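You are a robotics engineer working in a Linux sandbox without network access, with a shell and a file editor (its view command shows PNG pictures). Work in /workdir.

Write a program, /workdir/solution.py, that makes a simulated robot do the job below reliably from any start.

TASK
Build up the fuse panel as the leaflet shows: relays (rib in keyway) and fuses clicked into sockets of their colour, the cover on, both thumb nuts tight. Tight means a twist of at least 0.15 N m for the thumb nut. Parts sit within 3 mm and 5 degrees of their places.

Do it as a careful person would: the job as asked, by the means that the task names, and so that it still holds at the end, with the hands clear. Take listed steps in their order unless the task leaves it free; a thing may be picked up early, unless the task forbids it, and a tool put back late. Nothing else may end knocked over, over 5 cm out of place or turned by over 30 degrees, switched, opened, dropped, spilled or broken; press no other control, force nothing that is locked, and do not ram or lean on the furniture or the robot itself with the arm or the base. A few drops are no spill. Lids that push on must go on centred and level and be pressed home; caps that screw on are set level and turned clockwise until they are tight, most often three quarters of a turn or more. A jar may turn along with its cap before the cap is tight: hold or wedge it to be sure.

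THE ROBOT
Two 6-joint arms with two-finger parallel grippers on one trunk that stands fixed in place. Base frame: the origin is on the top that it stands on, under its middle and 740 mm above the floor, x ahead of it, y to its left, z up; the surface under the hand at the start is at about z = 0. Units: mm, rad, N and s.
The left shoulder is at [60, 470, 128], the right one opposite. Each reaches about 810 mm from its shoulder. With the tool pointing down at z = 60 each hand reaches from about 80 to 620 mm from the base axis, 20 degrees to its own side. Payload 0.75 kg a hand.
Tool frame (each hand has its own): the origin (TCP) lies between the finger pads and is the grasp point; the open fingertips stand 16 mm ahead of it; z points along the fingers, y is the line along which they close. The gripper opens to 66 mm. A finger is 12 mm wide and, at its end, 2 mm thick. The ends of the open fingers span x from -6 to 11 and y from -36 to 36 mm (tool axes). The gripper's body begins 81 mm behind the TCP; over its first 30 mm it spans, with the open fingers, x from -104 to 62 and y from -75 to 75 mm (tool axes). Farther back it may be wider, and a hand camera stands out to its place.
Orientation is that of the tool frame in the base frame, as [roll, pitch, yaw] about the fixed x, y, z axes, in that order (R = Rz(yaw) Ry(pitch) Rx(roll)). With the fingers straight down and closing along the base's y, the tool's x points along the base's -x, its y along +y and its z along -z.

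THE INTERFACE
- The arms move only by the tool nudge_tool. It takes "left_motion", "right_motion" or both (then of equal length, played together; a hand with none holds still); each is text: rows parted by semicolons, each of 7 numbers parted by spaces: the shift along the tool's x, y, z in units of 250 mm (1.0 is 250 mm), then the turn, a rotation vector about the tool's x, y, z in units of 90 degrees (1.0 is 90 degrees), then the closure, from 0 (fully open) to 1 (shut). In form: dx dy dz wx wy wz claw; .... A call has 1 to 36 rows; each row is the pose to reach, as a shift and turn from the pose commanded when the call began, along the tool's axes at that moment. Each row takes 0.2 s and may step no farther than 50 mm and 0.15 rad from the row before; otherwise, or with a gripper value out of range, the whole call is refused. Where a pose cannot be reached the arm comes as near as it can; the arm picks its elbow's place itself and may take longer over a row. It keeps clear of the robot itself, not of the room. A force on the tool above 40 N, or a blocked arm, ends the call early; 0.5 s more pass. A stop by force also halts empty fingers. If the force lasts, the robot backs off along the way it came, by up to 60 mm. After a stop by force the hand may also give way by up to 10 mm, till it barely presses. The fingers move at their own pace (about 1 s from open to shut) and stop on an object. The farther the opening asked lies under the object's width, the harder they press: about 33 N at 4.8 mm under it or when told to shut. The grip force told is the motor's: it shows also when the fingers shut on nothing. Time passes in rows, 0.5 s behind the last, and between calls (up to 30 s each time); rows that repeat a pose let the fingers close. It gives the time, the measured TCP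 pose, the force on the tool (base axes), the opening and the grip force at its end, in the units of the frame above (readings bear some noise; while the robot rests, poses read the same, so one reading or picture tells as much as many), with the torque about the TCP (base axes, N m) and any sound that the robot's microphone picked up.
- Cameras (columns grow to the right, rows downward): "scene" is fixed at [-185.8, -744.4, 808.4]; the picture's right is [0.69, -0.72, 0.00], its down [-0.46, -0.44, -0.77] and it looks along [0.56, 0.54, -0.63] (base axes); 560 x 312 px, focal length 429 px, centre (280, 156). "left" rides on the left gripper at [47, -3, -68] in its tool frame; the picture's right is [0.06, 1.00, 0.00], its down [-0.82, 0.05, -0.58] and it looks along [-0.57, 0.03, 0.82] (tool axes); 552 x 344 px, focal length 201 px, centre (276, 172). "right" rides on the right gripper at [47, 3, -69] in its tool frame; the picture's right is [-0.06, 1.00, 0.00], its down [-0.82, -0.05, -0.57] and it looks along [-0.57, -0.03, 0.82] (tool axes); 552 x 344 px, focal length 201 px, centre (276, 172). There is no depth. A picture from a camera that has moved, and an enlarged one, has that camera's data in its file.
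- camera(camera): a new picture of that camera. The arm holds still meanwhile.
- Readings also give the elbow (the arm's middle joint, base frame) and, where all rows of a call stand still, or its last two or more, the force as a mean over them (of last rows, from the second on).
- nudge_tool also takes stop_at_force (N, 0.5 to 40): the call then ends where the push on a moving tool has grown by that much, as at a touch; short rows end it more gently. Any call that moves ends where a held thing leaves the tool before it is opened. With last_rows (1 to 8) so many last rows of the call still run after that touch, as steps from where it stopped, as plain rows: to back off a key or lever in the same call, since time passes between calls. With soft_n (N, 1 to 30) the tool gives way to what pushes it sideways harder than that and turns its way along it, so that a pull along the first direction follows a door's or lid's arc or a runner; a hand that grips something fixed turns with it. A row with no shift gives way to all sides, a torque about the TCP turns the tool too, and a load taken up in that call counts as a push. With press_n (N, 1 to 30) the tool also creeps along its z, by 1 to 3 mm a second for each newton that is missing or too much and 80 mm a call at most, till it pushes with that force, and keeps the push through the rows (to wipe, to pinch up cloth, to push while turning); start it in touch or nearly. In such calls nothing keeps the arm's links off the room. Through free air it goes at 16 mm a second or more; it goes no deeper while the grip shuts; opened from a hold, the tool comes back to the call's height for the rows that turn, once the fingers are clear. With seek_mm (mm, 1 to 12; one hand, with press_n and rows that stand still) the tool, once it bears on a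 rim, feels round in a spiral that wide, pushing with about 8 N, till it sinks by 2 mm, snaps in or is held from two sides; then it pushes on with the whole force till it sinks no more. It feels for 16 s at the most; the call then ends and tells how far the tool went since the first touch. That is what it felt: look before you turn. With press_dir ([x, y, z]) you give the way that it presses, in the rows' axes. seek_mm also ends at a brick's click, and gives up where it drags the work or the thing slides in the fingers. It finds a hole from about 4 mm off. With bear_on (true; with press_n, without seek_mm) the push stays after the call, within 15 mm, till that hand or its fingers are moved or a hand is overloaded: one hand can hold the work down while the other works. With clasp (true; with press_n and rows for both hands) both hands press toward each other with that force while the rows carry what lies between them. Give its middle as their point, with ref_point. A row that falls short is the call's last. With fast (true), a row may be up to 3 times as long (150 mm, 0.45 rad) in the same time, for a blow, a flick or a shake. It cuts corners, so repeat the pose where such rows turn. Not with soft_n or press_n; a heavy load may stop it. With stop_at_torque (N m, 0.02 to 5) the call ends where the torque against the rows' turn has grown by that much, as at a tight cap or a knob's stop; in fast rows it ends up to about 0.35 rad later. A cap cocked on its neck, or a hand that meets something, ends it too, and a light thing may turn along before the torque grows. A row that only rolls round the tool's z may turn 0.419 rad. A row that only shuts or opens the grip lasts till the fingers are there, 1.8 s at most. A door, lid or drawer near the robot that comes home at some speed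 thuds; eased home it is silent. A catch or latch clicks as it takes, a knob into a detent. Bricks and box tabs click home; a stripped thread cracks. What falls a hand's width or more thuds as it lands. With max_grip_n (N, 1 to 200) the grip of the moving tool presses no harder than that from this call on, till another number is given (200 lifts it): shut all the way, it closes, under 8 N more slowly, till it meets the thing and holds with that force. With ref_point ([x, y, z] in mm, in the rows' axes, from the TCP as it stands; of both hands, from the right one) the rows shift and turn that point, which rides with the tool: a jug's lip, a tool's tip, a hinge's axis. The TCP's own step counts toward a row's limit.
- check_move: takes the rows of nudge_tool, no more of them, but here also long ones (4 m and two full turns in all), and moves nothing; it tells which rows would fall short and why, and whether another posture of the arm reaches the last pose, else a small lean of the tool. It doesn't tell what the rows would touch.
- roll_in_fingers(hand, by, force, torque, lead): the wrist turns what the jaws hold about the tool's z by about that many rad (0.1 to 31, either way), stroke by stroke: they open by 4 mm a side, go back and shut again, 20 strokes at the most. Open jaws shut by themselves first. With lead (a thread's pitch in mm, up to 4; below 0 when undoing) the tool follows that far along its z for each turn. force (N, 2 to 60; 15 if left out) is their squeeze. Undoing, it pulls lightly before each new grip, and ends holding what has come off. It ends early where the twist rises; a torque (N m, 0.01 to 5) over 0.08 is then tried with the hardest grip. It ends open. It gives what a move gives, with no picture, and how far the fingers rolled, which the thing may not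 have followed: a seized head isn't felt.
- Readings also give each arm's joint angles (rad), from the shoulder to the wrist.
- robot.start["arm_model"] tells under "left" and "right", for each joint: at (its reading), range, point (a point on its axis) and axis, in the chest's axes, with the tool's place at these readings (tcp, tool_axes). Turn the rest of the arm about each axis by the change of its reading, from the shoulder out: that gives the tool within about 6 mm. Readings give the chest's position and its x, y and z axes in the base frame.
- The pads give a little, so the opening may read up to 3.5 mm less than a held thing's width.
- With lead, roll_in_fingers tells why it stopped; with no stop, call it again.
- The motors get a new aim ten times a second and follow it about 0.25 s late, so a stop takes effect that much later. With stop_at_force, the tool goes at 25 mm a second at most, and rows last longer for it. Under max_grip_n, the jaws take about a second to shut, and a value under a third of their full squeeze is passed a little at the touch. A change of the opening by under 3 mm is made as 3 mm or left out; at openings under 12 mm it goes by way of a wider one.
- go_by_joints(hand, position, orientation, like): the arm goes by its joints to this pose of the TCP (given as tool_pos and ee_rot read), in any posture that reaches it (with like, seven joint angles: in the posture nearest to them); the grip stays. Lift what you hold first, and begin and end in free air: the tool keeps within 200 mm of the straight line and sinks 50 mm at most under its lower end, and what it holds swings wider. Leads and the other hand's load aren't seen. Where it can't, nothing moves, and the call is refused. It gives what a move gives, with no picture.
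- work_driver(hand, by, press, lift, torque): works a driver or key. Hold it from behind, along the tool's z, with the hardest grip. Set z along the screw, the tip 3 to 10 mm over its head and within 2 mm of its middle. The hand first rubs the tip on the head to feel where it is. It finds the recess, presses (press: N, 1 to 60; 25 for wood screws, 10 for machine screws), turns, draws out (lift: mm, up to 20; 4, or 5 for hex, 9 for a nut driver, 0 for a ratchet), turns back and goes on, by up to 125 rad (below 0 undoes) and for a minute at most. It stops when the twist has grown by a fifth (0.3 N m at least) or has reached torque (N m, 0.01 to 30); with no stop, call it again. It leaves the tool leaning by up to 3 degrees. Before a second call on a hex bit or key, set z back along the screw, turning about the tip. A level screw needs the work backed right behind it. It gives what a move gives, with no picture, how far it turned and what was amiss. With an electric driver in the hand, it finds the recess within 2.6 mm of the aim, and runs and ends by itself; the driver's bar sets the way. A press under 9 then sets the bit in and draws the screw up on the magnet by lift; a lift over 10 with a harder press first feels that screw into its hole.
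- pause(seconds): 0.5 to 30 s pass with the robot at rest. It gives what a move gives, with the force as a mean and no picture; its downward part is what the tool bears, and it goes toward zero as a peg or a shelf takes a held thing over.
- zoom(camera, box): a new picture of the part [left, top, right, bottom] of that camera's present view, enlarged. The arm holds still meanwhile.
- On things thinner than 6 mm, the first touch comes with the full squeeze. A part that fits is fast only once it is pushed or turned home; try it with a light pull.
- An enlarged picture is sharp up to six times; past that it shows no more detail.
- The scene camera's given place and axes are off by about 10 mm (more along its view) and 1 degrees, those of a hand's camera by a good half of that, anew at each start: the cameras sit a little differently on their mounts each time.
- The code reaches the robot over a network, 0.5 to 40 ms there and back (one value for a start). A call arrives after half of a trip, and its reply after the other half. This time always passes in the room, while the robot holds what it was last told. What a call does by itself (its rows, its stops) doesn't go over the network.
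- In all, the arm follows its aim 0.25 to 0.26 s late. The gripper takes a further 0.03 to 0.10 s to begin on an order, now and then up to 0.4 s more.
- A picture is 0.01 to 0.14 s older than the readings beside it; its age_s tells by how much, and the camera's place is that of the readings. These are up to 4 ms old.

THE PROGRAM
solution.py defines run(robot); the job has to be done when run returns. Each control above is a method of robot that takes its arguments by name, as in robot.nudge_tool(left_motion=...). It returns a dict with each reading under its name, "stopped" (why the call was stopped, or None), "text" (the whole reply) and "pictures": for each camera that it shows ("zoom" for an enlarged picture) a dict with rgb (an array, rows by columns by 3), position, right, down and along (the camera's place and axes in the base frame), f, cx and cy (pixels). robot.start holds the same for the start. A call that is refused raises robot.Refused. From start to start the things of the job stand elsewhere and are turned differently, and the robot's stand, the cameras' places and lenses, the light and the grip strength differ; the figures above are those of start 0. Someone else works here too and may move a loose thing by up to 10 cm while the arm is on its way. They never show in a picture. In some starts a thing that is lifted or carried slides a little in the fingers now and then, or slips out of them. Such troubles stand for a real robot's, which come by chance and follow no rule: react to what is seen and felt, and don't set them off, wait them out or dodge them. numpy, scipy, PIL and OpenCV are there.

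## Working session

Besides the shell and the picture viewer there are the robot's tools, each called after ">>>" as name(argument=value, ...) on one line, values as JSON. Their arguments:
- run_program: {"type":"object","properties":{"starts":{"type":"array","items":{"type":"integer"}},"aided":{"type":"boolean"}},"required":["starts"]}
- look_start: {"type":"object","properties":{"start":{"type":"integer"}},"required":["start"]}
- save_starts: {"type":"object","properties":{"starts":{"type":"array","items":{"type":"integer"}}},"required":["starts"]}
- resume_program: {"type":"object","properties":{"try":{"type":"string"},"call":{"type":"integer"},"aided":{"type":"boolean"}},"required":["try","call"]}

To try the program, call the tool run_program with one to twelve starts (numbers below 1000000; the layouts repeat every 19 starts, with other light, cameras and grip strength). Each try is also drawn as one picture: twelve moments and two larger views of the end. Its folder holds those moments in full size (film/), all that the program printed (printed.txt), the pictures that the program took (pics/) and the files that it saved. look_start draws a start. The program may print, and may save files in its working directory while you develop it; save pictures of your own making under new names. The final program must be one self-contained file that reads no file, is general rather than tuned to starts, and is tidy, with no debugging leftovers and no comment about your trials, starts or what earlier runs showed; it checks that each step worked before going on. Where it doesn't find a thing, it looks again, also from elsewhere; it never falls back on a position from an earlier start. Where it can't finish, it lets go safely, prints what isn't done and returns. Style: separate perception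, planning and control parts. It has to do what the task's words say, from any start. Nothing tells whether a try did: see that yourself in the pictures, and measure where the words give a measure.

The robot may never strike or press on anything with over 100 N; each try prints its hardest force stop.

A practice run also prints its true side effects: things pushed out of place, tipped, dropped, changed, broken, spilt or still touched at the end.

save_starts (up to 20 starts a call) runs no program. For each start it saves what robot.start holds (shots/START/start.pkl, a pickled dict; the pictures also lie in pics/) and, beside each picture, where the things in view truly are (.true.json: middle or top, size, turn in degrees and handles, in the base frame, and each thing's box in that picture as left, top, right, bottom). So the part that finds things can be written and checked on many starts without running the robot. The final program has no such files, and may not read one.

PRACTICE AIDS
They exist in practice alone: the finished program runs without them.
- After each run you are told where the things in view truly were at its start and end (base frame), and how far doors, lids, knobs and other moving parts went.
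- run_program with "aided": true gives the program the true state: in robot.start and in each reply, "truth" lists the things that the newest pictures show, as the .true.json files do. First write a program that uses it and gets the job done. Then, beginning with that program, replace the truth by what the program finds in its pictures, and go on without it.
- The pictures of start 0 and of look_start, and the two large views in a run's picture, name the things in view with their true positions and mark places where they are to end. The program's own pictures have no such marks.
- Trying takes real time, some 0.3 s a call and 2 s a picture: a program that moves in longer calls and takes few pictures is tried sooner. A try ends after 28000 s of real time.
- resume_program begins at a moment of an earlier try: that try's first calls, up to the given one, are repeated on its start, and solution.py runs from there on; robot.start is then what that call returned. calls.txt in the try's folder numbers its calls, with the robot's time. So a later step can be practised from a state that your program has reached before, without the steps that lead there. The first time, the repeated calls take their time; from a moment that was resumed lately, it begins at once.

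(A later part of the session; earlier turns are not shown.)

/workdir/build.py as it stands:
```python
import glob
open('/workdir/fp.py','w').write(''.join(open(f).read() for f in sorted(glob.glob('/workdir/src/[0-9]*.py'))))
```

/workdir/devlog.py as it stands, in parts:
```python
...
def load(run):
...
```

```bash
cd /workdir; cat src/5_scene.py src/6_planning.py
```

```text
# ---- what is where

COLOURS = {"red": [FUSE], "orange": [FUSE], "yellow": [FUSE], "green": [FUSE], "blue": [FUSE, RELAY],
           "purple": [RELAY], "white": [RELAY], "dark": [NUT]}


class Scene:
    """The panel, its sockets, the loose things, and what only stands in the way."""

    def __init__(self):
        self.panel, self.table = None, None
        self.sockets = all_sockets()
        self.things, self.fixtures, self.clutter = [], [], []
        self.failed_tools = []

    def panel_boxes(self):
        parts = [s.kind.boxes[0].at(s.seats(self.panel)[0]) for s in self.sockets if s.filled]
        return [box.at(self.panel) for box in PANEL_BOXES] + parts

    def boxes(self, without=()):
        """All obstacles. Until the table is surveyed, the arms keep high and do not reach far beyond the panel."""
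        if self.table is None:
            far = 400 if self.panel is None else self.panel[0, 3] + 180
            return robot_boxes() + [Box((far, -800, 0), (800, 300, 300)), Box((0, -700, 0), (700, 700, 60))]
        things = [box for thing in self.things + self.fixtures if thing not in without for box in thing.boxes()]
        return robot_boxes() + self.panel_boxes() + self.clutter + things

    def survey(self, views):
        """Take stock from views that cover the table."""
        chart = Chart(views)
        self.table, self.fixtures, self.things = chart.table(), [], []
        for kind, span in ((LEAFLET, 46), (RACKS[0], 90), (RACKS[1], 90)):
            fixture = chart.search(kind, deg(np.arange(-span, span, 2)))
            if fixture.score > 0.9:
                fixture.pose = fit_footprint(views, fixture)
                self.fixtures.append(fixture)
                chart.explain(fixture.hulls(5)[0])
        self.update(views)
        for box in self.boxes():
            chart.explain(box.corners(25 + box.corners()[:, 2].max() / 3))
        self.clutter = chart.clutter(self.table)

    def of_kind(self, kind):
        return [thing for thing in self.things if thing.kind is kind]

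    def find_cover(self, views):
        """The cover in a list, if its handle shows with room for the rest of it."""
        others = Obstacles(robot_boxes() + self.panel_boxes() + [box for thing in self.fixtures for box in thing.boxes()])
        covers = [cover for cover in find_things(views, "dark", [COVER], self.table)
                  if others.clearance(cover.boxes()[1].skin(20)) > -12
                  and cv2.pointPolygonTest(self.table, cover.place[:2], True) > 60]
        return sorted(covers, key=lambda cover: -cover.score)[:1]

    def distractions(self, colour):
        """Convex solids that could pass for a loose thing of that colour, or that hide the table."""
        hulls = [box.corners(4) for box in robot_boxes() + [WIRES.at(self.panel)]]
        for socket in self.sockets:
            if socket.filled:
                hulls.append(socket.kind.boxes[0].at(socket.seats(self.panel)[0]).corners(3))
            if socket.colour == colour:
                hulls.append(socket.label_box(self.panel).corners(3))
        for thing in self.fixtures + self.of_kind(COVER):
            if thing.kind is LEAFLET or colour in ("white", "dark"):
                hulls += thing.hulls(6 if thing.kind is LEAFLET else 3)
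        return hulls + [box.corners(4) for box in self.panel_boxes() if colour == "dark"]

    def update(self, views, close=False):
        """Replace what was known of the things that the views should show by what they do show."""
        racks = [fixture for fixture in self.fixtures if fixture.kind is not LEAFLET]
        for rack in racks if close else ():
            rack.pose = fit_footprint(views, rack)
        if not self.of_kind(COVER):
            self.things += self.find_cover([view.without(self.distractions("dark")) for view in views])
        supports = [rack.boxes()[0] for rack in racks] + self.panel_boxes()[:1]
        found, kept = [], self.of_kind(COVER)
        for colour, kinds in COLOURS.items():
            hulls = self.distractions(colour)
            hulls += [corners for thing in found if colour in ("white", "dark") for corners in thing.hulls(3)]
            cleared = [view.without(hulls) for view in views]
            found += find_things(cleared, colour, kinds, self.table, supports)
            for thing in self.things:
                if thing.colour == colour and thing.kind in kinds:
                    replaced = any(other.colour == colour and norm(other.place - thing.place) < 22 for other in found)
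                    if not replaced and all(view.shows(thing.place) < 0.8 for view in cleared):
                        kept.append(thing)
        for thing in found:
            thing.checked = close and max(view.shows(thing.place, 30) for view in views) > 0.9
        self.things = found + kept


# ======================================================================================
# Planning
# ======================================================================================

class Obstacles:
    """Boxes that the arms have to keep clear of."""

    def __init__(self, boxes):
        self.boxes = list(boxes)
        self.turns = np.array([box.pose[:3, :3] for box in self.boxes], np.float32)
        self.centres = np.array([box.pose[:3, 3] for box in self.boxes], np.float32)
        self.halves = np.array([box.half for box in self.boxes], np.float32)
        self.extents = np.einsum("bij,bj->bi", abs(self.turns), self.halves)

    def clearance(self, points, radii=0.0, limit=30.0):
        """The least distance from the balls to a box, at most limit; negative if they overlap."""
        reach = np.max(radii) + limit
        near = ((self.centres + self.extents > points.min(0) - reach)
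                & (self.centres - self.extents < points.max(0) + reach)).all(1)
        if not near.any():
            return limit
        local = (points.astype(np.float32) - self.centres[near, None]) @ self.turns[near]
        beyond = abs(local) - self.halves[near, None]
        distance = norm(np.maximum(beyond, 0)) + np.minimum(beyond.max(2), 0)
        return min(float((distance - radii).min()), limit)


def arm_balls(chain, q):
    """Balls that cover the forearm and the wrist."""
    points = chain.links(q)[0]
    return points[2] + np.linspace(0, 1, 8)[:, None] * (points[3] - points[2]), 45.0


def room(chain, q, obstacles, hand, limit=30.0):
    """Clearance of the hand (points and radii) and the forearm from the obstacles and the table."""
    points, radii = apply(chain.tool(q), hand[0]), hand[1]
    return min(obstacles.clearance(points, radii, limit), float((points[:, 2] - radii).min()) + 1.0,
               obstacles.clearance(*arm_balls(chain, q), limit))


def route(chain, start, goal, obstacles, hand):
    """Joint angles to pass through from start to goal, or None. Tight ends may stay as tight as they are."""
    ends = [(chain.tool(q)[:3, 3], room(chain, q, obstacles, hand) - 2) for q in (start, goal)]
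    chance = np.random.default_rng(0)

    def free(a, b, wanted):
        count = int(np.sum(abs(b - a) * [650, 650, 500, 220, 220, 110]) / 25) + 1
        for k in sorted(range(1, count + 1), key=lambda k: -(k & -k)):
            q = a + (b - a) * k / count
            at = chain.tool(q)[:3, 3]
            needed = min(wanted, *(tight + 0.1 * max(norm(at - end) - 20, 0) for end, tight in ends))
            if room(chain, q, obstacles, hand) < needed:
                return False
        return True

    def raised(q, height, stray):
        lifted = chain.joints(shifted(chain.tool(q), height * np.r_[stray * chance.uniform(-1, 1, 2), 1]))
        if chain.slack(lifted) > 0 and abs(lifted - q).max() < 1:
            return lifted
        bend = np.array([0, -1, stray * chance.uniform(0, 1), 0, 0, 0])
        return np.clip(q + bend * height / 450, chain.LOW, chain.HIGH)

    def paths():
        yield [goal]
        for height, stray in zip((50, 110, 190, 280) * 8, [0] * 4 + [0.8] * 28):
            yield [raised(start, height, stray), raised(goal, height, stray), goal]
        for height in (30, 80, 160) * 25:
            a, b = raised(start, height, 0.8), raised(goal, height, 0.8)
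            c, d = a + chance.uniform(0, 0.5) * (b - a), b + chance.uniform(0, 0.5) * (a - b)
            c[1:3] = d[1:3] = chance.uniform(-0.8, 0.1), chance.uniform(0.9, 1.9)
            yield [a, c, d, b, goal]

    for wanted in (22, 10, 4):
        for path in paths():
            if all(free(a, b, wanted) for a, b in zip([start] + path, path)):
                return path
    return None


def looking_at(arm, point, distance, heading, lean=0.0, aside=0.0):
    """The tool's pose that shows a point in the clear part of the picture, above the fingertips.

    With lean and aside zero the camera sees the point from straight above; heading turns the
    hand about the vertical.
    """
    R = rot(Z, heading) @ DOWN @ rot(X, aside) @ rot(Y, lean + deg(10))
    sight = np.array([-np.sin(deg(10)), 0, np.cos(deg(10))])
    return frame(R, np.asarray(point, float) - R @ (arm.mount[:3, 3] + distance * sight))


def viewpoints(arm, point, distances, headings):
    """Reachable joint angles for a look at a point, those that look straightest down and are nearest first."""
    found, now = [], arm.q
    leans = deg([0, -15, 15, -30, 30, -45])
    for (rank, distance), heading, lean, aside in itertools.product(enumerate(distances), headings, leans, leans[:5]):
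        q = arm.chain.joints(looking_at(arm, point, distance, heading, lean, aside))
        if arm.chain.slack(q) > 0.05:
            found.append((np.hypot(lean, aside) + 0.2 * rank + 0.04 * abs(q - now).sum(), q))
    return [q for _, q in sorted(found, key=lambda one: one[0])]


def arm_boxes(chain, q):
    """Boxes around an arm that stands still."""
    points, _, tool = chain.links(q)
    boxes = [Box((-110, -78, -230), (68, 78, 18), tool)]
    for a, b in ((points[0], points[2]), (points[2], points[3])):
        along = (b - a) / norm(b - a)
        across = rot(Z, q[0]) @ Y
        pose = frame(np.column_stack([np.cross(across, along), across, along]), a)
        boxes.append(Box((-60, -50, -40), (60, 50, norm(b - a) + 40), pose))
    return boxes


def calibration_postures(arm, panel, obstacles, count=11):
    """Views of the panel's labels in postures that differ as much as possible."""
    chance, hand, found = np.random.default_rng(1), hand_points(66), []
    for _ in range(500):
        target = apply(panel, [-20, arm.sign * chance.uniform(-10, 50), 0])
        pose = looking_at(arm, target, chance.uniform(170, 300), chance.uniform(-np.pi, np.pi),
                          deg(chance.uniform(-35, 28)), deg(chance.uniform(-22, 22)))
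        q = arm.chain.joints(pose)
        if arm.chain.slack(q) > 0.05 and room(arm.chain, q, obstacles, hand) >= 30:
            found.append((q * [2, 2, 2, 1, 1.5, 0.6], q))
    chosen = found[:1]
    while 0 < len(chosen) < min(count, len(found)):
        chosen.append(max(found, key=lambda one: min(norm(one[0] - other[0]) for other in chosen)))
    return [q for _, q in sorted(chosen, key=lambda one: one[0][5])]
```

```bash
cd /workdir; cat src/7_moves.py src/8_job.py; cat exp4.py t6.py
```

```text
# ---- how to take a part and where to bring it

HOVER = 42.0
STARTED = 6.0
TIP = np.array([3.1, 0.0, 16.0])


class Hold:
    """A way to hold a thing, in its frame: the fingers close along `axis`, point along `approach` and end at `tip`."""

    def __init__(self, kind, axis, approach, tip, cost):
        along = np.vstack([box.corners() for box in kind.boxes]) @ axis
        self.axis, self.width, self.cost = axis, np.ptp(along), cost
        R = np.column_stack([np.cross(axis, approach), axis, approach])
        self.tool = frame(R, tip + axis * (along.min() + along.max()) / 2 - R @ TIP)


def fitting_holds(kind):
    """Holds from the part's top, with which it can go into a socket. The slanted ones also reach a lying part."""
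    holds = []
    for axis, angle in itertools.product((X, -X, Y, -Y), deg([0, 15, -15, 28, -28, 35, -35, 41, -41, 47, -47])):
        approach, side = rot(axis, angle) @ -Z, np.cross(Z, axis)
        deepest = abs(side) @ kind.size / 2 - 1.3 - 5.1 * np.cos(angle)
        sideways = min(2.5 * abs(np.sin(angle)), deepest if abs(angle) > 0.3 else 0)
        holds.append(Hold(kind, axis, approach, side * np.sign(approach @ side) * sideways + 2.6 * Z, 0.0))
    return holds


FITTING_HOLDS = {kind: fitting_holds(kind) for kind in (FUSE, RELAY)}


def carrying_holds(thing):
    """Holds from above on a thing as it lies."""
    axes = np.vstack([np.eye(3), -np.eye(3)])
    down = axes[np.argmin(axes @ thing.pose[2, :3])]
    half = abs(down) @ thing.kind.size / 2
    holds = []
    for axis, lean in itertools.product(axes[abs(axes @ down) < 0.5], deg([0, 20, -20, 38, -38, 52, -52])):
        approach, across = rot(axis, lean) @ down, np.cross(axis, down)
        deep = min(half - 1.3 - 5.1 * abs(np.sin(lean)), 5)
        depths = [(deep, 0)] + ([(9 - half, 0.5)] if half > 10 and not axis[2] else [])
        for (depth, cost), shift in itertools.product(depths, (0, 6, -6)):
            tip = depth * down + (shift + 3 * np.sin(lean)) * across
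            holds.append(Hold(thing.kind, axis, approach, tip, cost + abs(shift) / 15 + abs(lean) / 3 + abs(axis[2]) * 1.2))
    return holds


def lowest_tip(R):
    """The point of the shut fingertips that touches first when the tool comes down turned by R."""
    return TIP - np.clip(R[2] * 8, -1, 1) * [5.1, 2, 0]


def from_above(tool):
    return tool[2, 2] < -0.5 and abs(tool[2, 1]) < 0.35


def access(arm, tool, obstacles, widths, ease):
    """The widest of the openings with which the hand can come down to a pose, and a cost for tightness; or None.

    ease is how far the joints have to stay from their limits.
    """
    low = arm.chain.joints(tool)
    if arm.chain.slack(low) < ease:
        return None
    high = arm.chain.joints(shifted(tool, HOVER * Z))
    slack = min(arm.chain.slack(low), arm.chain.slack(high))
    if slack < ease or abs(high - low).max() > 0.5:
        return None
    for width in widths:
        hand = hand_points(width)
        if room(arm.chain, low, obstacles, hand, 8.0) > 0 and room(arm.chain, high, obstacles, hand, 8.0) > 3:
            clear = obstacles.clearance(apply(tool, hand[0]), hand[1], 8.0)
            return width, 1 / (0.5 + clear) + 0.04 / (0.04 + slack) + (widths[0] - width) / 8
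    return None


class Move:
    """Take a thing with an arm and a hold, and bring it to a pose: a seat in `socket`, or else a place on the table."""

    def __init__(self, thing, arm, hold, opening, cost):
        self.thing, self.arm, self.hold, self.opening, self.cost = thing, arm, hold, opening, cost
        self.goal = self.socket = None

    def to(self, goal, socket, cost):
        move = copy.copy(self)
        move.goal, move.socket, move.cost = goal, socket, self.cost + cost
        return move


def cheapest(moves):
    return min(moves, key=lambda move: move.cost, default=None)


class MovePlanner:
    """Plans the moves of one thing. obstacles holds, for each arm, everything but that thing."""

    def __init__(self, thing, obstacles, scene):
        self.thing, self.obstacles, self.scene = thing, obstacles, scene

    def take(self, pose, arm, hold, ease=0.2):
        """The start of a move for the thing at a pose on the table, or None."""
        tool = pose @ hold.tool
        found = from_above(tool) and access(arm, tool, self.obstacles[arm], hold.width + np.array([14, 9, 5]), ease)
        if not found:
            return None
        return Move(self.thing, arm, hold, found[0], found[1] + hold.cost + max(0, tool[2, 2] + 0.65) * 8)

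    def takes(self, holds):
        """The ways to take the thing where it lies, best first; those like a failed one come last."""
        moves = [move for arm in self.obstacles for hold in holds if (move := self.take(self.thing.pose, arm, hold, 0.0))]
        for move in moves:
            tool = self.thing.pose @ move.hold.tool
            move.cost += sum(2.0 for failed in self.scene.failed_tools if all(np.less(gap(failed, tool), (25, 0.3))))
        return sorted(moves, key=lambda move: move.cost)

    def best_seat(self, arm, hold, sockets):
        """Seat, socket and cost for the part in that hold, or None."""
        seats = []
        for socket in sockets:
            for seat in socket.seats(self.scene.panel):
                found = access(arm, shifted(seat, STARTED * Z) @ hold.tool, self.obstacles[arm], [hold.width + 3], 0.1)
                if found:
                    seats.append((seat, socket, found[1] + 1 + hold.tool[2, 2]))
        return min(seats, key=lambda one: one[2], default=None)

    def straight_in(self, sockets):
        """The best move that ends in one of the sockets, or None."""
        return cheapest(take.to(*seat) for take in self.takes(FITTING_HOLDS[self.thing.kind])
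                        if (seat := self.best_seat(take.arm, take.hold, sockets)))

    def resting_poses(self, count):
        """Poses on free patches of the table with their costs; roomy patches near the panel are best."""
        obstacles = next(iter(self.obstacles.values()))
        grid = [np.array([x, y, 10.0]) for x in range(90, 500, 20) for y in range(-400, 460, 20)]
        rated = [(norm(spot - self.scene.panel[:3, 3]) / 12 - clear, spot) for spot in grid
                 if (clear := obstacles.clearance(spot[None], 0, 65)) > 34 and norm(spot - self.thing.place) > 30]
        spots = []
        for cost, spot in sorted(rated, key=lambda one: one[0]):
            if len(spots) < count and all(norm(spot - other) > 50 for _, other in spots):
                spots.append((cost / 30 + 1.5, spot))
        rests = [(R, height) for R, height, usual in self.thing.kind.rests if usual]
        rests += [(rot(Y, -np.pi / 2), 4.5)] if self.thing.kind is FUSE else []
        return [(cost, frame(rot(Z, yaw) @ R, [spot[0], spot[1], height]))
                for cost, spot in spots for R, height in rests for yaw in deg(np.arange(0, 360, 30))]

    def lay_down(self, poses, takes=None):
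        """The best move that ends at one of the poses (cost, pose), or None."""
        moves, poses = [], sorted(poses, key=lambda one: one[0])
        for take in takes or self.takes(carrying_holds(self.thing))[:24]:
            for cost, pose in poses:
                if moves and take.cost + cost > cheapest(moves).cost:
                    break
                if put := self.take(pose, take.arm, take.hold):
                    moves.append(take.to(pose, None, cost + put.cost - take.hold.cost))
        return cheapest(moves)

    def to_stage(self, sockets):
        """The best move to a place from which the part can go straight into one of the sockets, or None."""
        seats = {(arm, hold): seat[2] for arm in self.obstacles for hold in FITTING_HOLDS[self.thing.kind]
                 if (seat := self.best_seat(arm, hold, sockets))}
        stages = []
        for cost, pose in self.resting_poses(24):
            onward = [take.cost + seats[option] for option in seats if (take := self.take(pose, *option))]
            if onward:
                stages.append((cost + min(onward) - 0.1 * len(onward), pose))
        return self.lay_down(stages)

    def into_the_open(self):
        """The best move to a free place, if possible one within reach of both arms; or None."""
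        return self.lay_down([(cost + abs(pose[1, 3]) / 150, pose) for cost, pose in self.resting_poses(24)[::2]])

    def ease_of_taking(self, pose):
        """The cost of the first way found to take the thing at a pose; infinite if there is none."""
        moved = Thing(self.thing.kind, self.thing.colour, pose)
        holds = sorted(carrying_holds(moved), key=lambda hold: hold.cost)
        takes = (self.take(pose, arm, hold, 0.05) for hold in holds for arm in self.obstacles)
        return min([take.cost for take in itertools.islice(filter(None, takes), 4)], default=np.inf)

    def drag(self):
        """How to slide the thing, with shut fingertips on its top, to where it can be taken: arm, tool pose, shift."""
        place, obstacles = self.thing.place, next(iter(self.obstacles.values()))
        top = np.r_[place[:2], apply(self.thing.pose, self.thing.kind.body)[:, 2].max()]
        tight = min(obstacles.clearance(place[None]), 14) - 1
        shifts = []
        for length, turn in itertools.product((20, 40, 65, 95), deg(np.arange(0, 360, 15))):
            shift = rot(Z, turn) @ X * length
            if obstacles.clearance(place + np.linspace(0, 1, 12)[:, None] * shift) > tight:
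                shifts.append((length / 6 - obstacles.clearance((place + shift)[None], 0, 45), shift))
        leans = itertools.product(deg(np.arange(0, 360, 30)), deg([0, 15, -15, 30, -30, 45]), deg([0, 15, -15, 30, -30]))
        turns = [rot(Z, heading) @ DOWN @ rot(X, aside) @ rot(Y, lean) for heading, lean, aside in leans]
        touches = []
        for arm, R in itertools.product(self.obstacles, turns):
            tool = frame(R, top - R @ lowest_tip(R))
            if found := access(arm, tool, self.obstacles[arm], [0], 0.03):
                touches.append((found[1] + 1 + R[2, 2], arm, tool))
        for _, shift in sorted(shifts, key=lambda one: one[0]):
            for _, arm, tool in sorted(touches, key=lambda one: one[0])[:60]:
                if all(access(arm, shifted(tool, share * shift), self.obstacles[arm], [0], 0.03) for share in (1, 0.75, 0.5, 0.25)):
                    return arm, tool, shift
        return None


# ======================================================================================
# The job
# ======================================================================================

class Job:
    def __init__(self, robot):
        self.robot = robot
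        self.arms = [Arm(robot, "left"), Arm(robot, "right")]
        self.calibration = Calibration(self.arms)
        self.scene = Scene()
        self.busy = None

    # ---- getting about

    def obstacles(self, arm, without=()):
        """What the arm has to keep clear of, once the other one is parked."""
        other = self.arms[1 - self.arms.index(arm)]
        return Obstacles(self.scene.boxes(without) + arm_boxes(other.chain, other.home if other is self.busy else other.q))

    def travel(self, arm, q, load=None, without=()):
        """Take the arm to joint angles by a free route; the other arm is parked first."""
        if self.busy is not arm:
            if self.busy is not None:
                self.park(self.busy)
            self.busy = arm
        for _ in range(3):
            path = route(arm.chain, arm.q, q, self.obstacles(arm, without), hand_points(arm.width, load))
            if path is None:
                raise Trouble("no free way for the arm")
            if not arm.aim_known:
                arm.resync()
            if arm.follow(path):
                return
        raise Trouble("the arm was held up")

    def park(self, arm):
        self.busy = arm
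        self.travel(arm, arm.home)
        self.busy = None

    def look_from(self, arm, postures, clearance=25):
        """Go to the first of the postures that is clear; False if there is none."""
        obstacles, hand = self.obstacles(arm), hand_points(arm.width)
        for q in postures:
            if room(arm.chain, q, obstacles, hand) >= clearance:
                self.travel(arm, q)
                arm.wait()
                return True
        return False

    # ---- calibration

    def read_fingertips(self, arm):
        view = arm.view(apply(arm.pose, fingertip_outline(arm.width)[0]), 14, hide_fingers=False)
        fit = fit_fingertips(view)
        if fit.share > 0.8:
            self.calibration.add(arm, view, fit, of_panel=False)
        return fit.share > 0.8

    def read_labels(self, arm):
        """Fit the panel in the arm's present view and feed the calibration; False if it does not show."""
        if self.scene.panel is None:
            view = arm.view()
            guess = search_panel(view, frame(p=view.on_level(view.size * [0.5, 0.2], PANEL_HEIGHT)), 200, deg(np.arange(-24, 25, 4)))
        else:
            view = arm.view(apply(self.scene.panel, LABEL_OUTLINE[0]), 15)
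            guess = search_panel(view, self.scene.panel, 60, deg(np.arange(-9, 10, 3)))
        if guess is None:
            return False
        fit = fit_labels([view], guess, (4, 3, 1.5, 1, 0.6))
        if fit.matched < 160 or fit.share < 0.5:
            return False
        self.calibration.add(arm, view, fit)
        self.scene.panel = self.calibration.panel
        return True

    def find_panel(self):
        for x, y in ((260, -20), (260, -170), (260, 130), (160, -20), (360, -20)):
            for arm in reversed(self.arms):
                postures = viewpoints(arm, [x, y, PANEL_HEIGHT], (270, 230), -arm.sign * deg([0, 40]))
                if self.look_from(arm, postures) and self.read_labels(arm):
                    return
        raise Trouble("the panel was not found")

    def calibrate(self):
        for arm in self.arms:
            arm.resync()
        for arm in reversed(self.arms):
            self.park(arm)
        self.find_panel()
        for arm in reversed(self.arms):
            labels, fingertips = 0, 0
            for q in calibration_postures(arm, self.scene.panel, self.obstacles(arm)):
                labels += self.look_from(arm, [q]) and self.read_labels(arm)
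                if labels > 3 and fingertips < 2:
                    fingertips += self.read_fingertips(arm)
            if labels < 5:
                raise Trouble(f"the {arm.side} camera could not be calibrated")

    # ---- looking for things

    def sweep(self, targets, distances):
        """Views of the table around each target, the left half of the table first."""
        views = []
        for arm in self.arms:
            for x, y in targets:
                if (y > self.scene.panel[1, 3]) == (arm.sign > 0):
                    if self.look_from(arm, viewpoints(arm, [x, y, 0], distances, deg([0, 20, -20, 180]))):
                        views += arm.panorama()
        return views
from dev import *
class Truth:
    def __init__(s,r): s.r=r; s.start=r.start; s.truth={}; s.n=0; s.add(r.start)
    def add(s,o):
        for t in o.get('truth') or []: s.truth[(t['name'],round(t['centre'][0]/8),round(t['centre'][1]/8))]=t
    def __getattr__(s,n):
        f=getattr(s.r,n)
        def g(**k):
            o=f(**k); s.add(o); s.n+=1; return o
        return g
def run(robot):
    robot=Truth(robot); t0=time.time()
    job=Job(robot); job.calibrate(); t1=time.time()
    T=[(110,20),(330,60),(550,130),(590,400),(340,480),(330,270),(120,250),(110,-200),(330,-200),(520,-170),(560,-480),(330,-480)]
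    views=job.sweep(T,(380,320,260))
    job.busy.wait()
    for v in views: v.rgb=v.rgb.astype(np.float16); v.clear=v.clear.astype(np.uint8)
    s=int(os.getcwd().split('start')[-1])
    save_state(job,f's{s}',views=views,truth=list(robot.truth.values()),calls=robot.n,run=os.path.basename(os.getcwd()))
    print(len(views),len(robot.truth),robot.n,round(t1-t0),round(time.time()-t1),len(job.calibration.records))
from dev import *
def normed(V):
    for v in V:
        c=v.rgb[::6,::6]; t=likeness(c,'table')>.8
        if t.mean()>.05: v.rgb*=np.clip(160/np.median(c[t][:,1]),.6,1.8)
    return V
def top(sc,V,s=.75,xr=(-20,780),yr=(-720,640)):
    im=mosaic(V,xr,yr,z=8,s=s,grid=100)
    px=lambda P: np.int32(np.c_[(yr[1]-P[:,1])*s,(xr[1]-P[:,0])*s])
    for b in sc.boxes(): cv2.polylines(im,[cv2.convexHull(px(b.corners()))],True,(0,0,255) if b in sc.clutter else (255,255,0),1)
    cv2.polylines(im,[px(sc.table)],True,(255,0,255),1)
    for t in sc.things: cv2.putText(im,f'{t.colour[:2]}{t.kind.name[0]} {t.score:.2f}',tuple(map(int,px(t.place[None])[0]+[-20,-16])),0,.35,(0,0,0))
    return im
if __name__=='__main__':
    ims=[]
    for s in sys.argv[1:]:
        job,kw=load_state(None,'s'+s); V=normed(kw['views']); sc=Scene(); sc.panel=job.scene.panel
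        t0=time.time(); sc.survey(V)
        from collections import Counter
        want=Counter(f'{k.colour} {k.kind.name}' for k in sc.sockets)+Counter({'dark thumb nut':2,'dark cover':1}); got=Counter(map(str,sc.things))
        print(s,f'{time.time()-t0:.0f}s','fix',[round(f.score,2) for f in sc.fixtures],'missing',dict(want-got),'extra',dict(got-want),'clutter',len(sc.clutter),'low',[(str(t),round(float(t.score),2)) for t in sc.things if t.score<.6],'odd',[(str(t),t.place[2].round()) for t in sc.things if abs(t.place[2]-t.kind.rests[0][1])>1])
        pickle.dump(sc,open(f'tmp/scene{s}.pkl','wb'))
        ims.append(top(sc,V,1.05 if len(sys.argv)==2 else .55))
    sheet(ims,1 if len(ims)==1 else 2)
```

```bash
cd /workdir; cat dev.py; cat exp3.py; cat t7.py; cat sh.py
```

```text
from fp import *
import json,glob,pickle,sys,os,time
np.set_printoptions(suppress=True,linewidth=200,precision=2,legacy='1.25')
def pic(path):
    d=json.load(open(path[:-4]+'.json')); d['rgb']=cv2.imread(path)[:,:,::-1]; return d
def bgr(view,scale=1,gamma=1):
    im=(255*np.clip(view.rgb[:,:,::-1].astype(np.float32)/255,0,1)**gamma).astype(np.uint8)
    return cv2.resize(im,None,fx=scale,fy=scale,interpolation=cv2.INTER_CUBIC if scale>1 else cv2.INTER_AREA)
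def dots(im,view,P,col=(0,255,255),r=1):
    s=im.shape[1]/view.size[0]
    for u in (view.pixels(np.atleast_2d(P))+.5)*s-.5:
        if abs(u).max()<5000: cv2.circle(im,tuple(int(v*16) for v in u),int(16*r),col,-1,cv2.LINE_AA,4)
    return im
def wire(im,view,box,col=(0,255,255)):
    s=im.shape[1]/view.size[0]; C=box.corners()
    if view.depth(C).min()<5: return im
    u=(((view.pixels(C)+.5)*s-.5)*16).astype(int)
    for i in range(8):
        for b in (1,2,4):
            if not i&b: cv2.line(im,tuple(map(int,u[i])),tuple(map(int,u[i|b])),col,1,cv2.LINE_AA,4)
    return im
def text(im,s,y=14): cv2.putText(im,s,(3,y),0,.45,(0,0,0),3); cv2.putText(im,s,(3,y),0,.45,(0,255,255),1); return im
def sheet(ims,cols,out='/workdir/tmp/g.png'):
    H=max(i.shape[0] for i in ims);W=max(i.shape[1] for i in ims)
    ims=[cv2.copyMakeBorder(i,0,H-i.shape[0],0,W-i.shape[1],cv2.BORDER_CONSTANT) for i in ims]
    while len(ims)%cols: ims.append(np.zeros_like(ims[0]))
    cv2.imwrite(out,np.vstack([np.hstack(ims[i:i+cols]) for i in range(0,len(ims),cols)]))
def data(run,s):
    d=pickle.load(open(f'/workdir/runs/{run:03d}_start{s}/data.pkl','rb'))
    for v in [v for vs in d['survey'] for v in vs]+[v for t,vs in d['close'] for v in vs]: v.rgb=v.rgb.astype(np.float32); v.clear=getattr(v,'clear',np.ones(v.rgb.shape[:2],np.float32))
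    return d
def loadlog(d):
    out=[]
    with open(d+'/log.pkl','rb') as f:
        while True:
            try: out.append(pickle.load(f))
            except EOFError: return out
def mosaic(views,xr,yr,z=0,s=1,grid=50,T=np.eye(4),gamma=1):
    x=np.arange(xr[1],xr[0],-1/s); y=np.arange(yr[1],yr[0],-1/s)
    P=apply(T,np.stack(np.broadcast_arrays(x[:,None],y[None,:],z),-1)); out=np.zeros(P.shape,np.float32); best=np.full(P.shape[:2],1e9)
    for v in views:
        uv=v.pixels(P); d=norm(P[...,:2]-v.eye[:2])/v.eye[2]
        ok=v.holds(uv)&(v.depth(P)>10)&(d<best)
        if hasattr(v,'tool'):
            m=np.zeros(v.rgb.shape[:2],np.uint8); F=finger_sections(v.width)
            for sg in (1,-1): cv2.fillConvexPoly(m,cv2.convexHull(v.pixels(apply(v.tool,F[:11].reshape(-1,3)*[1,sg,1])).astype(np.int32)),1)
            ok&=sample(cv2.dilate(m,np.ones((9,9))),uv)==0
        out[ok]=sample(v.rgb,uv)[ok]; best[ok]=d[ok]
    im=(255*np.clip(out/255,0,1)**gamma).astype(np.uint8)[:,:,::-1].copy()
    for t in range(int(np.ceil(xr[0]/grid))*grid,int(xr[1]),grid):
        u=min(int(round((xr[1]-t)*s)),len(x)-1); im[u,::5]=(0,255,255); cv2.putText(im,str(t),(2,u+4),0,.35,(0,255,255))
    for t in range(int(np.ceil(yr[0]/grid))*grid,int(yr[1]),grid):
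        u=min(int(round((yr[1]-t)*s)),len(y)-1); im[::5,u]=(0,255,255); cv2.putText(im,str(t),(u-10,10),0,.35,(0,255,255))
    return im

def show(view,thing,size=40,cell=.35,label=''):
    sp=view.spotlight(thing.place,size,cell); im=bgr(sp)
    for b in thing.boxes(): wire(im,sp,b)
    return text(im,label)
def centre(th):
    C=np.vstack([b.corners() for b in th.kind.boxes]); return apply(th.pose,(C.min(0)+C.max(0))/2)
def save_state(job,name,**kw):
    r=job.robot; job.robot=None
    for a in job.arms: a.robot=None
    pickle.dump((job,kw),open(f'/workdir/tmp/state_{name}.pkl','wb')); job.robot=r
    for a in job.arms: a.robot=r
    print('STATE',name,'t',max(a.reading['time_s'] for a in job.arms))
def load_state(robot,name):
    job,kw=pickle.load(open(f'/workdir/tmp/state_{name}.pkl','rb')); job.robot=robot
    for a in job.arms: a.robot=robot
    for v in kw.get('views',[]): v.rgb=v.rgb.astype(np.float32); v.clear=v.clear.astype(np.float32)
    for t in job.scene.things+job.scene.sockets: t.kind=KINDS[t.kind.name]
    return job,kw
def dump(name,im): cv2.imwrite(name+'.png',im)
def asview(job,path,side,width=66):
    p=pic(path); arm=job.arms[side=='right']
    read=arm.chain.joints(camera_frame(p)@inv(arm.mount))
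    v=View(p,arm.camera_pose(read+arm.offsets),arm.gains); v.read,v.tool,v.width=read,arm.chain.tool(read+arm.offsets),width
    return v
from exp1 import *
from exp2 import Spy
def lay(job,part,m,grip):
    arm=m.arm; tool=m.goal@inv(grip)
    job.travel(arm,arm.chain.joints(shifted(tool,HOVER*Z)),load=part.kind.boxes[0].at(grip),without=[part])
    arm.line(shifted(tool,8*Z)); arm.settle(shifted(tool,6*Z),1.5); arm.line(tool,8); print(' laid',untwist(inv(tool)@arm.pose)[:3],arm.force)
    arm.grip(m.hold.width+10); arm.line(shifted(tool,HOVER*Z))
    view=arm.view(m.goal[:3,3],40); seen=locate(view,m.goal[:3,3],part.colour,[part.kind]); snap(view,[seen],'laid'); rep(f' laid {seen.score:.2f}',inv(m.goal)@seen.pose)
    if part.kind is FUSE and seen.pose[:3,0]@m.goal[:3,0]<0: seen.pose=seen.pose@frame(rot(Z,np.pi))
    part.pose=seen.pose
def insert(job,part,m,grip,off=np.zeros(6)):
    arm=m.arm; seat=m.goal
    job.travel(arm,arm.chain.joints(shifted(seat,HOVER*Z)@inv(grip)),load=part.kind.boxes[0].at(grip),without=[part])
    arm.line(shifted(seat,24*Z)@inv(grip))
    grip=inhand(arm,part,m.hold,grip,'over')
    seat=sight(job,arm,part,m.hold,grip,m.goal)
    at=lambda h: shifted(seat@twist(off),h*Z)@inv(grip)
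    arm.line(at(20)); arm.settle(at(19),.5); state(arm,grip,seat,'settled')
    for h in (15,11,7,3):
        arm.line(at(h),10); state(arm,grip,seat,f'h{h}')
    for F in (10,15,20):
        h=(inv(seat)@arm.pose@grip)[2,3]
        if h<STARTED: break
        arm.press(at(h),-F*Z); state(arm,grip,seat,f'F{F}')
    arm.press(arm.pose,0*Z); arm.grip(m.hold.width+4)
    R=arm.pose[:3,:3]; top=apply(seat,[0,0,part.kind.size[2]/2])
    tip=np.array([8.2 if R[2,0]<0 else -2,0,16])
    at=lambda h: frame(R,top+h*Z-R@tip)
    arm.line(shifted(arm.pose,22*Z)); snap(arm.view(top,30),[Thing(part.kind,'',seat)],'released'); arm.grip(0)
    def st(tag): print(' ',tag,apply(arm.pose,tip)-top,arm.force,arm.heard)
    arm.line(at(13)); arm.settle(at(12)); st('above'); arm.line(at(4),8); st('on')
    for F in (10,18,24,30,35,38):
        h=(apply(arm.pose,tip)-top)[2]; arm.press(at(h),-F*Z); st(f'F{F}')
        if arm.heard: break
    arm.heard.clear(); arm.press(arm.pose,0*Z); arm.line(at(30)); arm.grip(45)
    part.pose=seat; m.socket.filled=True; job.scene.things.remove(part)
    snap(arm.view(seat[:3,3],40),[part],'done')
def do(job,part):
    for _ in range(3):
        m=plan(job,part); print(part,m.arm.side,m.hold.axis,np.degrees(m.hold.angle),m.socket,m.goal[:3,3])
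        g=take(job,part,m)
        if m.socket: return insert(job,part,m,g)
        lay(job,part,m,inv(m.hold.tool))
def run(robot):
    job=setup(Spy(robot)); T=list(job.scene.things)
    for i in (0,2): do(job,T[i])
    job.park(job.busy)
from dev import *
def rekind(sc):
    K={k.name:k for k in (FUSE,RELAY,NUT,COVER,LEAFLET)}
    for t in sc.things+sc.sockets+sc.fixtures: t.kind=K.get(t.kind.name,t.kind)
    sc.failed_tools=[]; return sc
def planner(job,t):
    return MovePlanner(t,{a:Obstacles(job.scene.boxes([t])+arm_boxes(o.chain,o.home)) for a,o in zip(job.arms,job.arms[::-1])},job.scene)
if __name__=='__main__':
  for s in sys.argv[1:]:
    job,kw=load_state(None,'s'+s); sc=job.scene=rekind(pickle.load(open(f'tmp/scene{s}.pkl','rb'))); t0=time.time(); log=''; stuck=[]
    for row in range(3):
        while True:
            free=[k for k in sc.sockets if k.row==row and not k.filled]
            C=[(t,[k for k in free if k.kind is t.kind and k.colour==t.colour]) for t in sc.things if t.score>.5]; C=[c for c in C if c[1]]
            if not C: break
            m=cheapest(m for t,ks in C if (m:=planner(job,t).straight_in(ks)))
            if m: m.socket.filled=True; sc.things.remove(m.thing); log+=f' {m.arm.side[0].upper()}{m.cost:.1f}'; continue
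            C.sort(key=lambda c: min([m.cost for m in planner(job,c[0]).takes(carrying_holds(c[0]))]+[99]))
            t,ks=C[0]; P=planner(job,t); m=P.to_stage(ks); tag='s'
            if not m: m=P.into_the_open(); tag='OPEN'
            if m and log.count('OPEN')<6: t.pose=m.goal; log+=f' ({tag}{"z" if m.hold.axis[2] else ""}{m.arm.side[0]}{m.cost:.1f})'; continue
            stuck.append((str(t),t.place.round())); ks[0].filled=True; sc.things.remove(t); log+=' STUCK'
        log+=' |'
    print(s,f'{time.time()-t0:.0f}s',log,stuck,flush=True)
import sys,glob,cv2
from dev import sheet
run,cols=sys.argv[1],int(sys.argv[2]); pats=sys.argv[3:] or ['']
fs=[f for p in pats for f in sorted(glob.glob(f'/workdir/runs/{int(run):03d}_*/d*{p}*.png'))]
ims=[cv2.imread(f) for f in fs]; W=1500//cols
sheet([cv2.resize(i,(W,int(W*i.shape[0]/i.shape[1])),interpolation=cv2.INTER_AREA) if i.shape[1]>W else i for i in ims],cols); print(len(fs),[i.shape for i in ims[:2]])
```

View /workdir/start0/pics/000_scene.png

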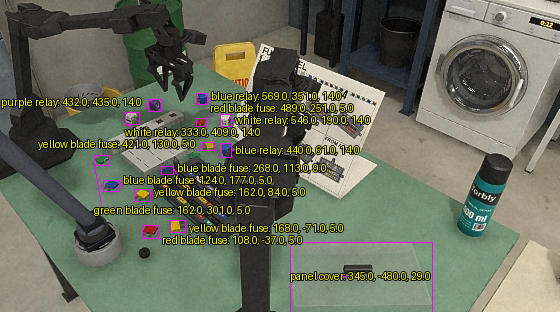

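```bash
cd /workdir; cat exp1.py exp2.py; python3 - <<'E'
import json,glob
for f in sorted(glob.glob('shots/0/pics/*.true.json'))[:3]:
    d=json.load(open(f)); 
    d=d if isinstance(d,list) else d.get('things',d)
    print(f)
    for t in d: 
        if any(k in t['name'] for k in ('cover','nut','panel')): print(t)
E
```

```text
from dev import *
def setup(robot):
    job,kw=load_state(robot,'cal0')
    job.scene.things=[Thing(KINDS[k],c,p) for k,c,p in pickle.load(open('/workdir/tmp/things0.pkl','rb'))]
    job.scene.extra=[Box((217,145,0),(385,265,21)),Box((206,302,0),(466,350,21)),Box((500,-290,0),(700,145,290))]
    return job
def plan(job,t,shunned=()):
    obs={}
    for a in job.arms:
        o=job.arms[1-job.arms.index(a)]
        obs[a]=Obstacles(job.scene.boxes([t])+arm_boxes(o.chain,o.home))
    return MovePlanner(t,obs,job.scene.panel,set(shunned)).first_move([s for s in job.scene.sockets if s.kind is t.kind and s.colour==t.colour and not s.filled])
N=[0]
def snap(view,things,tag,panel=None):
    im=bgr(view)
    for t in things:
        for b in t.boxes(): wire(im,view,b)
    if panel is not None: dots(im,view,apply(panel,LABEL_OUTLINE[0]),r=.7)
    dump(f'd{N[0]:02d}_{tag}',text(im,tag)); N[0]+=1
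def rep(tag,T): 
    v=untwist(T); print(tag,v[:3],np.degrees(v[3:]))
def inhand(arm,part,hold,grip,tag):
    view=arm.view(apply(arm.pose@grip,np.vstack([b.corners() for b in part.kind.boxes])),10,hide_fingers=False)
    th=Thing(part.kind,part.colour,view.tool@grip)
    ray=apply(inv(th.pose),view.eye); ray/=norm(ray); prior=np.diag([.02,.02,.02,1,1,1.]); prior[:3,:3]+=np.outer(ray,ray)*100; ax=abs(hold.axis)
    prior[3:,3:]=np.diag(np.where(ax>0,30,1000))
    fit=fit_thing([view],th,prior,(4,2,1,.6)); th.pose=fit.pose
    snap(view,[th],tag)
    g=inv(view.tool)@fit.pose
    rep(f' inhand share {fit.share:.2f} agree {agreement(view,th)[1]:.2f} vs hold',hold.tool@g)
    return g
def take(job,part,m):
    arm=m.arm
    tool=part.pose@m.hold.tool
    job.travel(arm,arm.chain.joints(shifted(tool,HOVER*Z)),without=[part])
    arm.grip(m.opening)
    view=arm.view(part.place,40)
    seen=locate(view,part.place,part.colour,[part.kind])
    snap(view,[seen],'hover'); rep(f' hover score {seen.score:.2f}',inv(part.pose)@seen.pose)
    if part.kind is FUSE and seen.pose[:3,0]@part.pose[:3,0]<0: seen.pose=seen.pose@frame(rot(Z,np.pi))
    part.pose=seen.pose
    tool=part.pose@m.hold.tool
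    arm.line(shifted(tool,15*Z)); arm.line(tool,10); print(' left',arm.settle(tool),arm.force)
    snap(arm.view(part.place,30),[part],'down')
    print(' width',arm.grip(0),m.hold.width,arm.reading[arm.side+'_grasp_force']); rep(' tool moved',inv(tool)@arm.pose)
    grip=inv(arm.pose)@part.pose
    arm.line(shifted(tool,HOVER*Z)); print(' width',arm.width)
    return inhand(arm,part,m.hold,grip,'lifted')
def sight(job,arm,part,hold,grip,seat):
    view=arm.view(seat[:3,3],75)
    for b in part.kind.boxes: view.hide(b.at(view.tool@grip).corners(1.5))
    for s in job.scene.sockets:
        if s.filled: view.hide(s.kind.boxes[0].at(s.seats(job.scene.panel)[0]).corners(1.5))
    fit=fit_labels([view],job.scene.panel,(4,2,1,.6))
    snap(view,[],'sight',fit.pose); rep(f' labels {fit.matched} {fit.share:.2f}',inv(job.scene.panel)@fit.pose)
    return fit.pose@inv(job.scene.panel)@seat
def state(arm,grip,seat,tag):
    v=untwist(inv(seat)@arm.pose@grip); print(' ',tag,v[:3],np.degrees(v[3:]),arm.force,arm.width,arm.heard); arm.heard.clear()
def insert(job,part,m,grip):
    arm=m.arm; seat=m.goal
    job.travel(arm,arm.chain.joints(shifted(seat,HOVER*Z)@inv(grip)),load=part.kind.boxes[0].at(grip),without=[part])
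    arm.line(shifted(seat,24*Z)@inv(grip))
    grip=inhand(arm,part,m.hold,grip,'over')
    seat=sight(job,arm,part,m.hold,grip,m.goal)
    at=lambda h: shifted(seat,h*Z)@inv(grip)
    arm.line(at(20)); arm.settle(at(19),.5); state(arm,grip,seat,'settled')
    for h in (15,11,7,3,0):
        arm.line(at(h),10); state(arm,grip,seat,f'h{h}')
    for F in (6,12,18,24,30):
        h=(inv(seat)@arm.pose@grip)[2,3]
        arm.press(at(h),-F*Z); state(arm,grip,seat,f'F{F}')
    print(arm.reading['text'])
    grip=inhand(arm,part,m.hold,grip,'pressed'); state(arm,grip,seat,'end')
    arm.press(arm.pose,0*Z); arm.grip(m.hold.width+5); arm.line(shifted(arm.pose,HOVER*Z))
    part.pose=seat; m.socket.filled=True; job.scene.things.remove(part)
    snap(arm.view(seat[:3,3],40),[part],'done')
def run(robot):
    job=setup(robot); T=list(job.scene.things)
    for i in (4,5):
        m=plan(job,T[i]); print(T[i],m.arm.side,np.degrees(m.hold.angle),m.socket)
        g=take(job,T[i],m); insert(job,T[i],m,g)
from exp1 import *
import exp1
class Spy:
    def __init__(s,r): s.r=r; s.start=r.start; s.seen=set()
    def __getattr__(s,n):
        f=getattr(s.r,n)
        def g(**k):
            o=f(**k)
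            for l in o.get('text','').splitlines():
                if not l.startswith(('left','right','chest','time_s')) and n not in('zoom','camera'): print('   TEXT',n,l[:200])
            for key in o:
                if 0: print('   KEY',key,str(o[key])[:60]); s.seen.add(key)
            return o
        return g
def run(robot):
    robot=Spy(robot)
    job=setup(robot); T=list(job.scene.things); part=T[4]
    m=plan(job,part); arm=m.arm
    g=take(job,part,m); insert(job,part,m,g)
    seat=part.pose
    # press home with shut fingertips
    R=rot(Z,np.pi/2*0)@DOWN
    top=apply(seat,[0,0,10.5])
    at=lambda h: frame(R,top+h*Z-R@TIP)
    job.travel(arm,arm.chain.joints(at(30))); arm.grip(0)
    arm.line(at(9)); arm.settle(at(8))
    def st(tag): print(tag,apply(arm.pose,TIP)-top,arm.force)
    st('above')
    for h in (5,2): arm.line(at(h),8); st(h)
    for F in (5,10,15,20,25,30,35,5,0):
        h=(apply(arm.pose,TIP)-top)[2]; arm.press(at(h),-F*Z); st(f'F{F}')
    arm.line(at(30)); arm.grip(66)
    for lean,head in ((30,0),(30,90),(-25,0)):
        if job.look_from(arm,[looking_at(arm,top,120,deg(-head),deg(lean))],10):
            v=arm.view(top,30); snap(v,[part],'side'); pickle.dump(v,open(f'side{lean}_{head}.pkl','wb'))
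shots/0/pics/000_left.true.json
{'name': 'panel cover', 'centre': [345.0, -480.0, 29.0], 'size': [280.0, 158.0, 57.0], 'yaw': 135.0, 'tilt': 0, 'foot_top_z': [0.0, 57.0]}
shots/0/pics/000_right.true.json
{'name': 'panel cover', 'centre': [345.0, -480.0, 29.0], 'size': [280.0, 158.0, 57.0], 'yaw': 135.0, 'tilt': 0, 'foot_top_z': [0.0, 57.0], 'box': [0, 0, 191, 173]}
shots/0/pics/000_scene.true.json
{'name': 'panel cover', 'centre': [345.0, -480.0, 29.0], 'size': [280.0, 158.0, 57.0], 'yaw': 135.0, 'tilt': 0, 'foot_top_z': [0.0, 57.0], 'box': [290, 242, 432, 312]}
```

```bash
cd /workdir; export OMP_NUM_THREADS=1 OPENBLAS_NUM_THREADS=1; python3 build.py; time python3 t6.py 0
```

```text
0 28s fix [1.16, 1.92, 1.81] missing {} extra {} clutter 1 low [] odd [('dark thumb nut', 12.0)]
real	0m31.964s
user	0m31.666s
sys	0m0.495s
```

View /workdir/tmp/g.png

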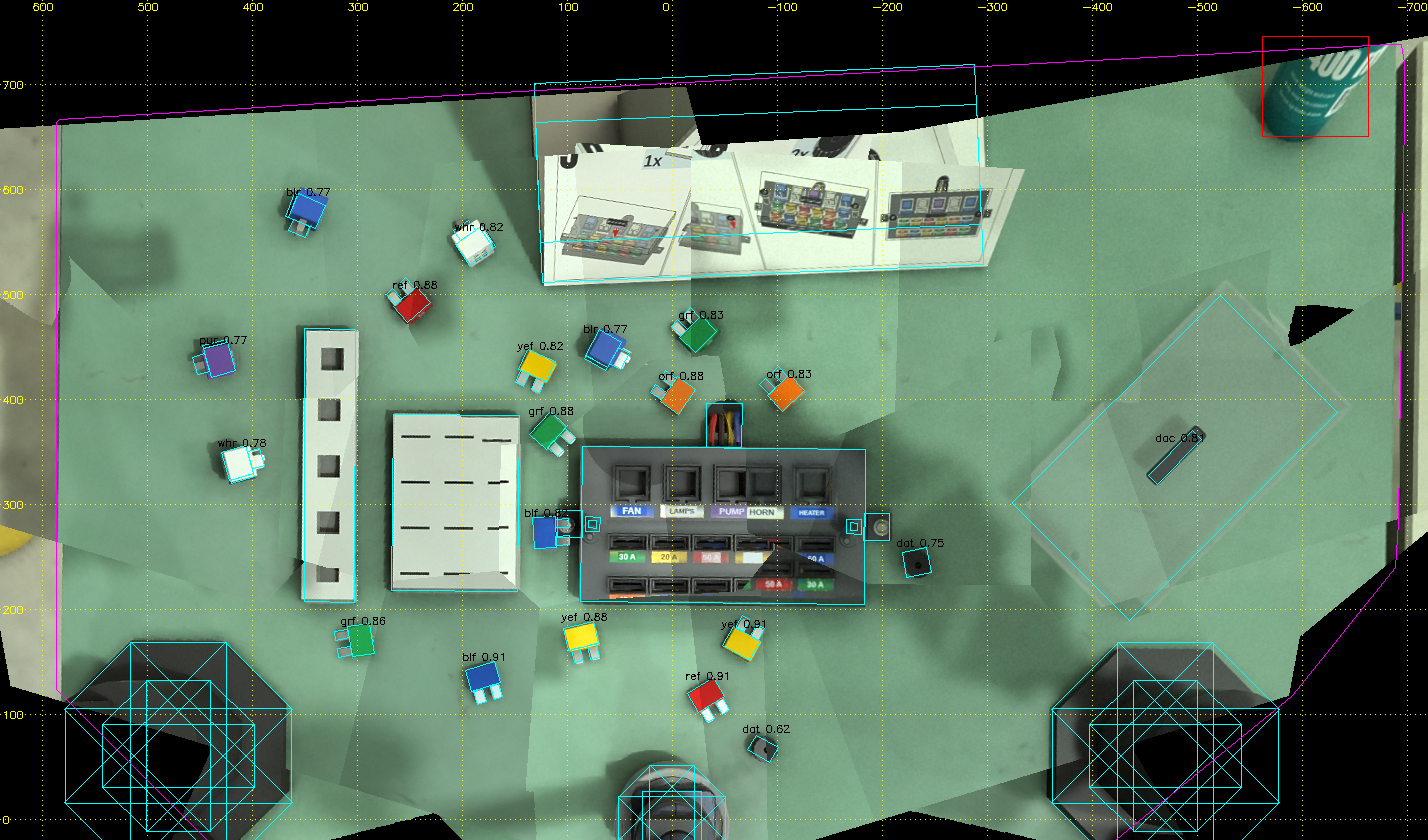

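```bash
cd /workdir; ls pics runs tmp | head -120; ls shots/0/pics
```

```text
pics:

runs:
002_start17
003_start0
004_start0
005_start0
006_start0
007_start0
008_start0
008_start2
008_start29
009_start0
010_start0
011_start0
011_start15
011_start9
012_start0
012_start19
012_start38
013_start0
014_start0
015_start0
016_start0
017_start0
018_start0
019_start1
019_start2
019_start3
019_start4
019_start5
019_start6
019_start7
019_start8
019_start9

tmp:
a.txt
b.txt
cal0.pkl
cal2.pkl
cal29.pkl
fingers.pkl
g.png
g2.png
geo2.pkl
geo3.pkl
geo4.pkl
h.png
l
m0.png
m1.png
m2.png
m3.png
m4.png
mos.pkl
mos0.png
mos1.png
mos2.png
mos3.png
mos4.png
scene0.pkl
scene1.pkl
scene2.pkl
scene3.pkl
scene4.pkl
scene5.pkl
scene6.pkl
scene7.pkl
scene8.pkl
scene9.pkl
state_cal0.pkl
state_s0.pkl
state_s1.pkl
state_s2.pkl
state_s3.pkl
state_s4.pkl
state_s5.pkl
state_s6.pkl
state_s7.pkl
state_s8.pkl
state_s9.pkl
things0.pkl
000_left.json
000_left.png
000_left.true.json
000_right.json
000_right.png
000_right.true.json
000_scene.json
000_scene.png
000_scene.true.json
```

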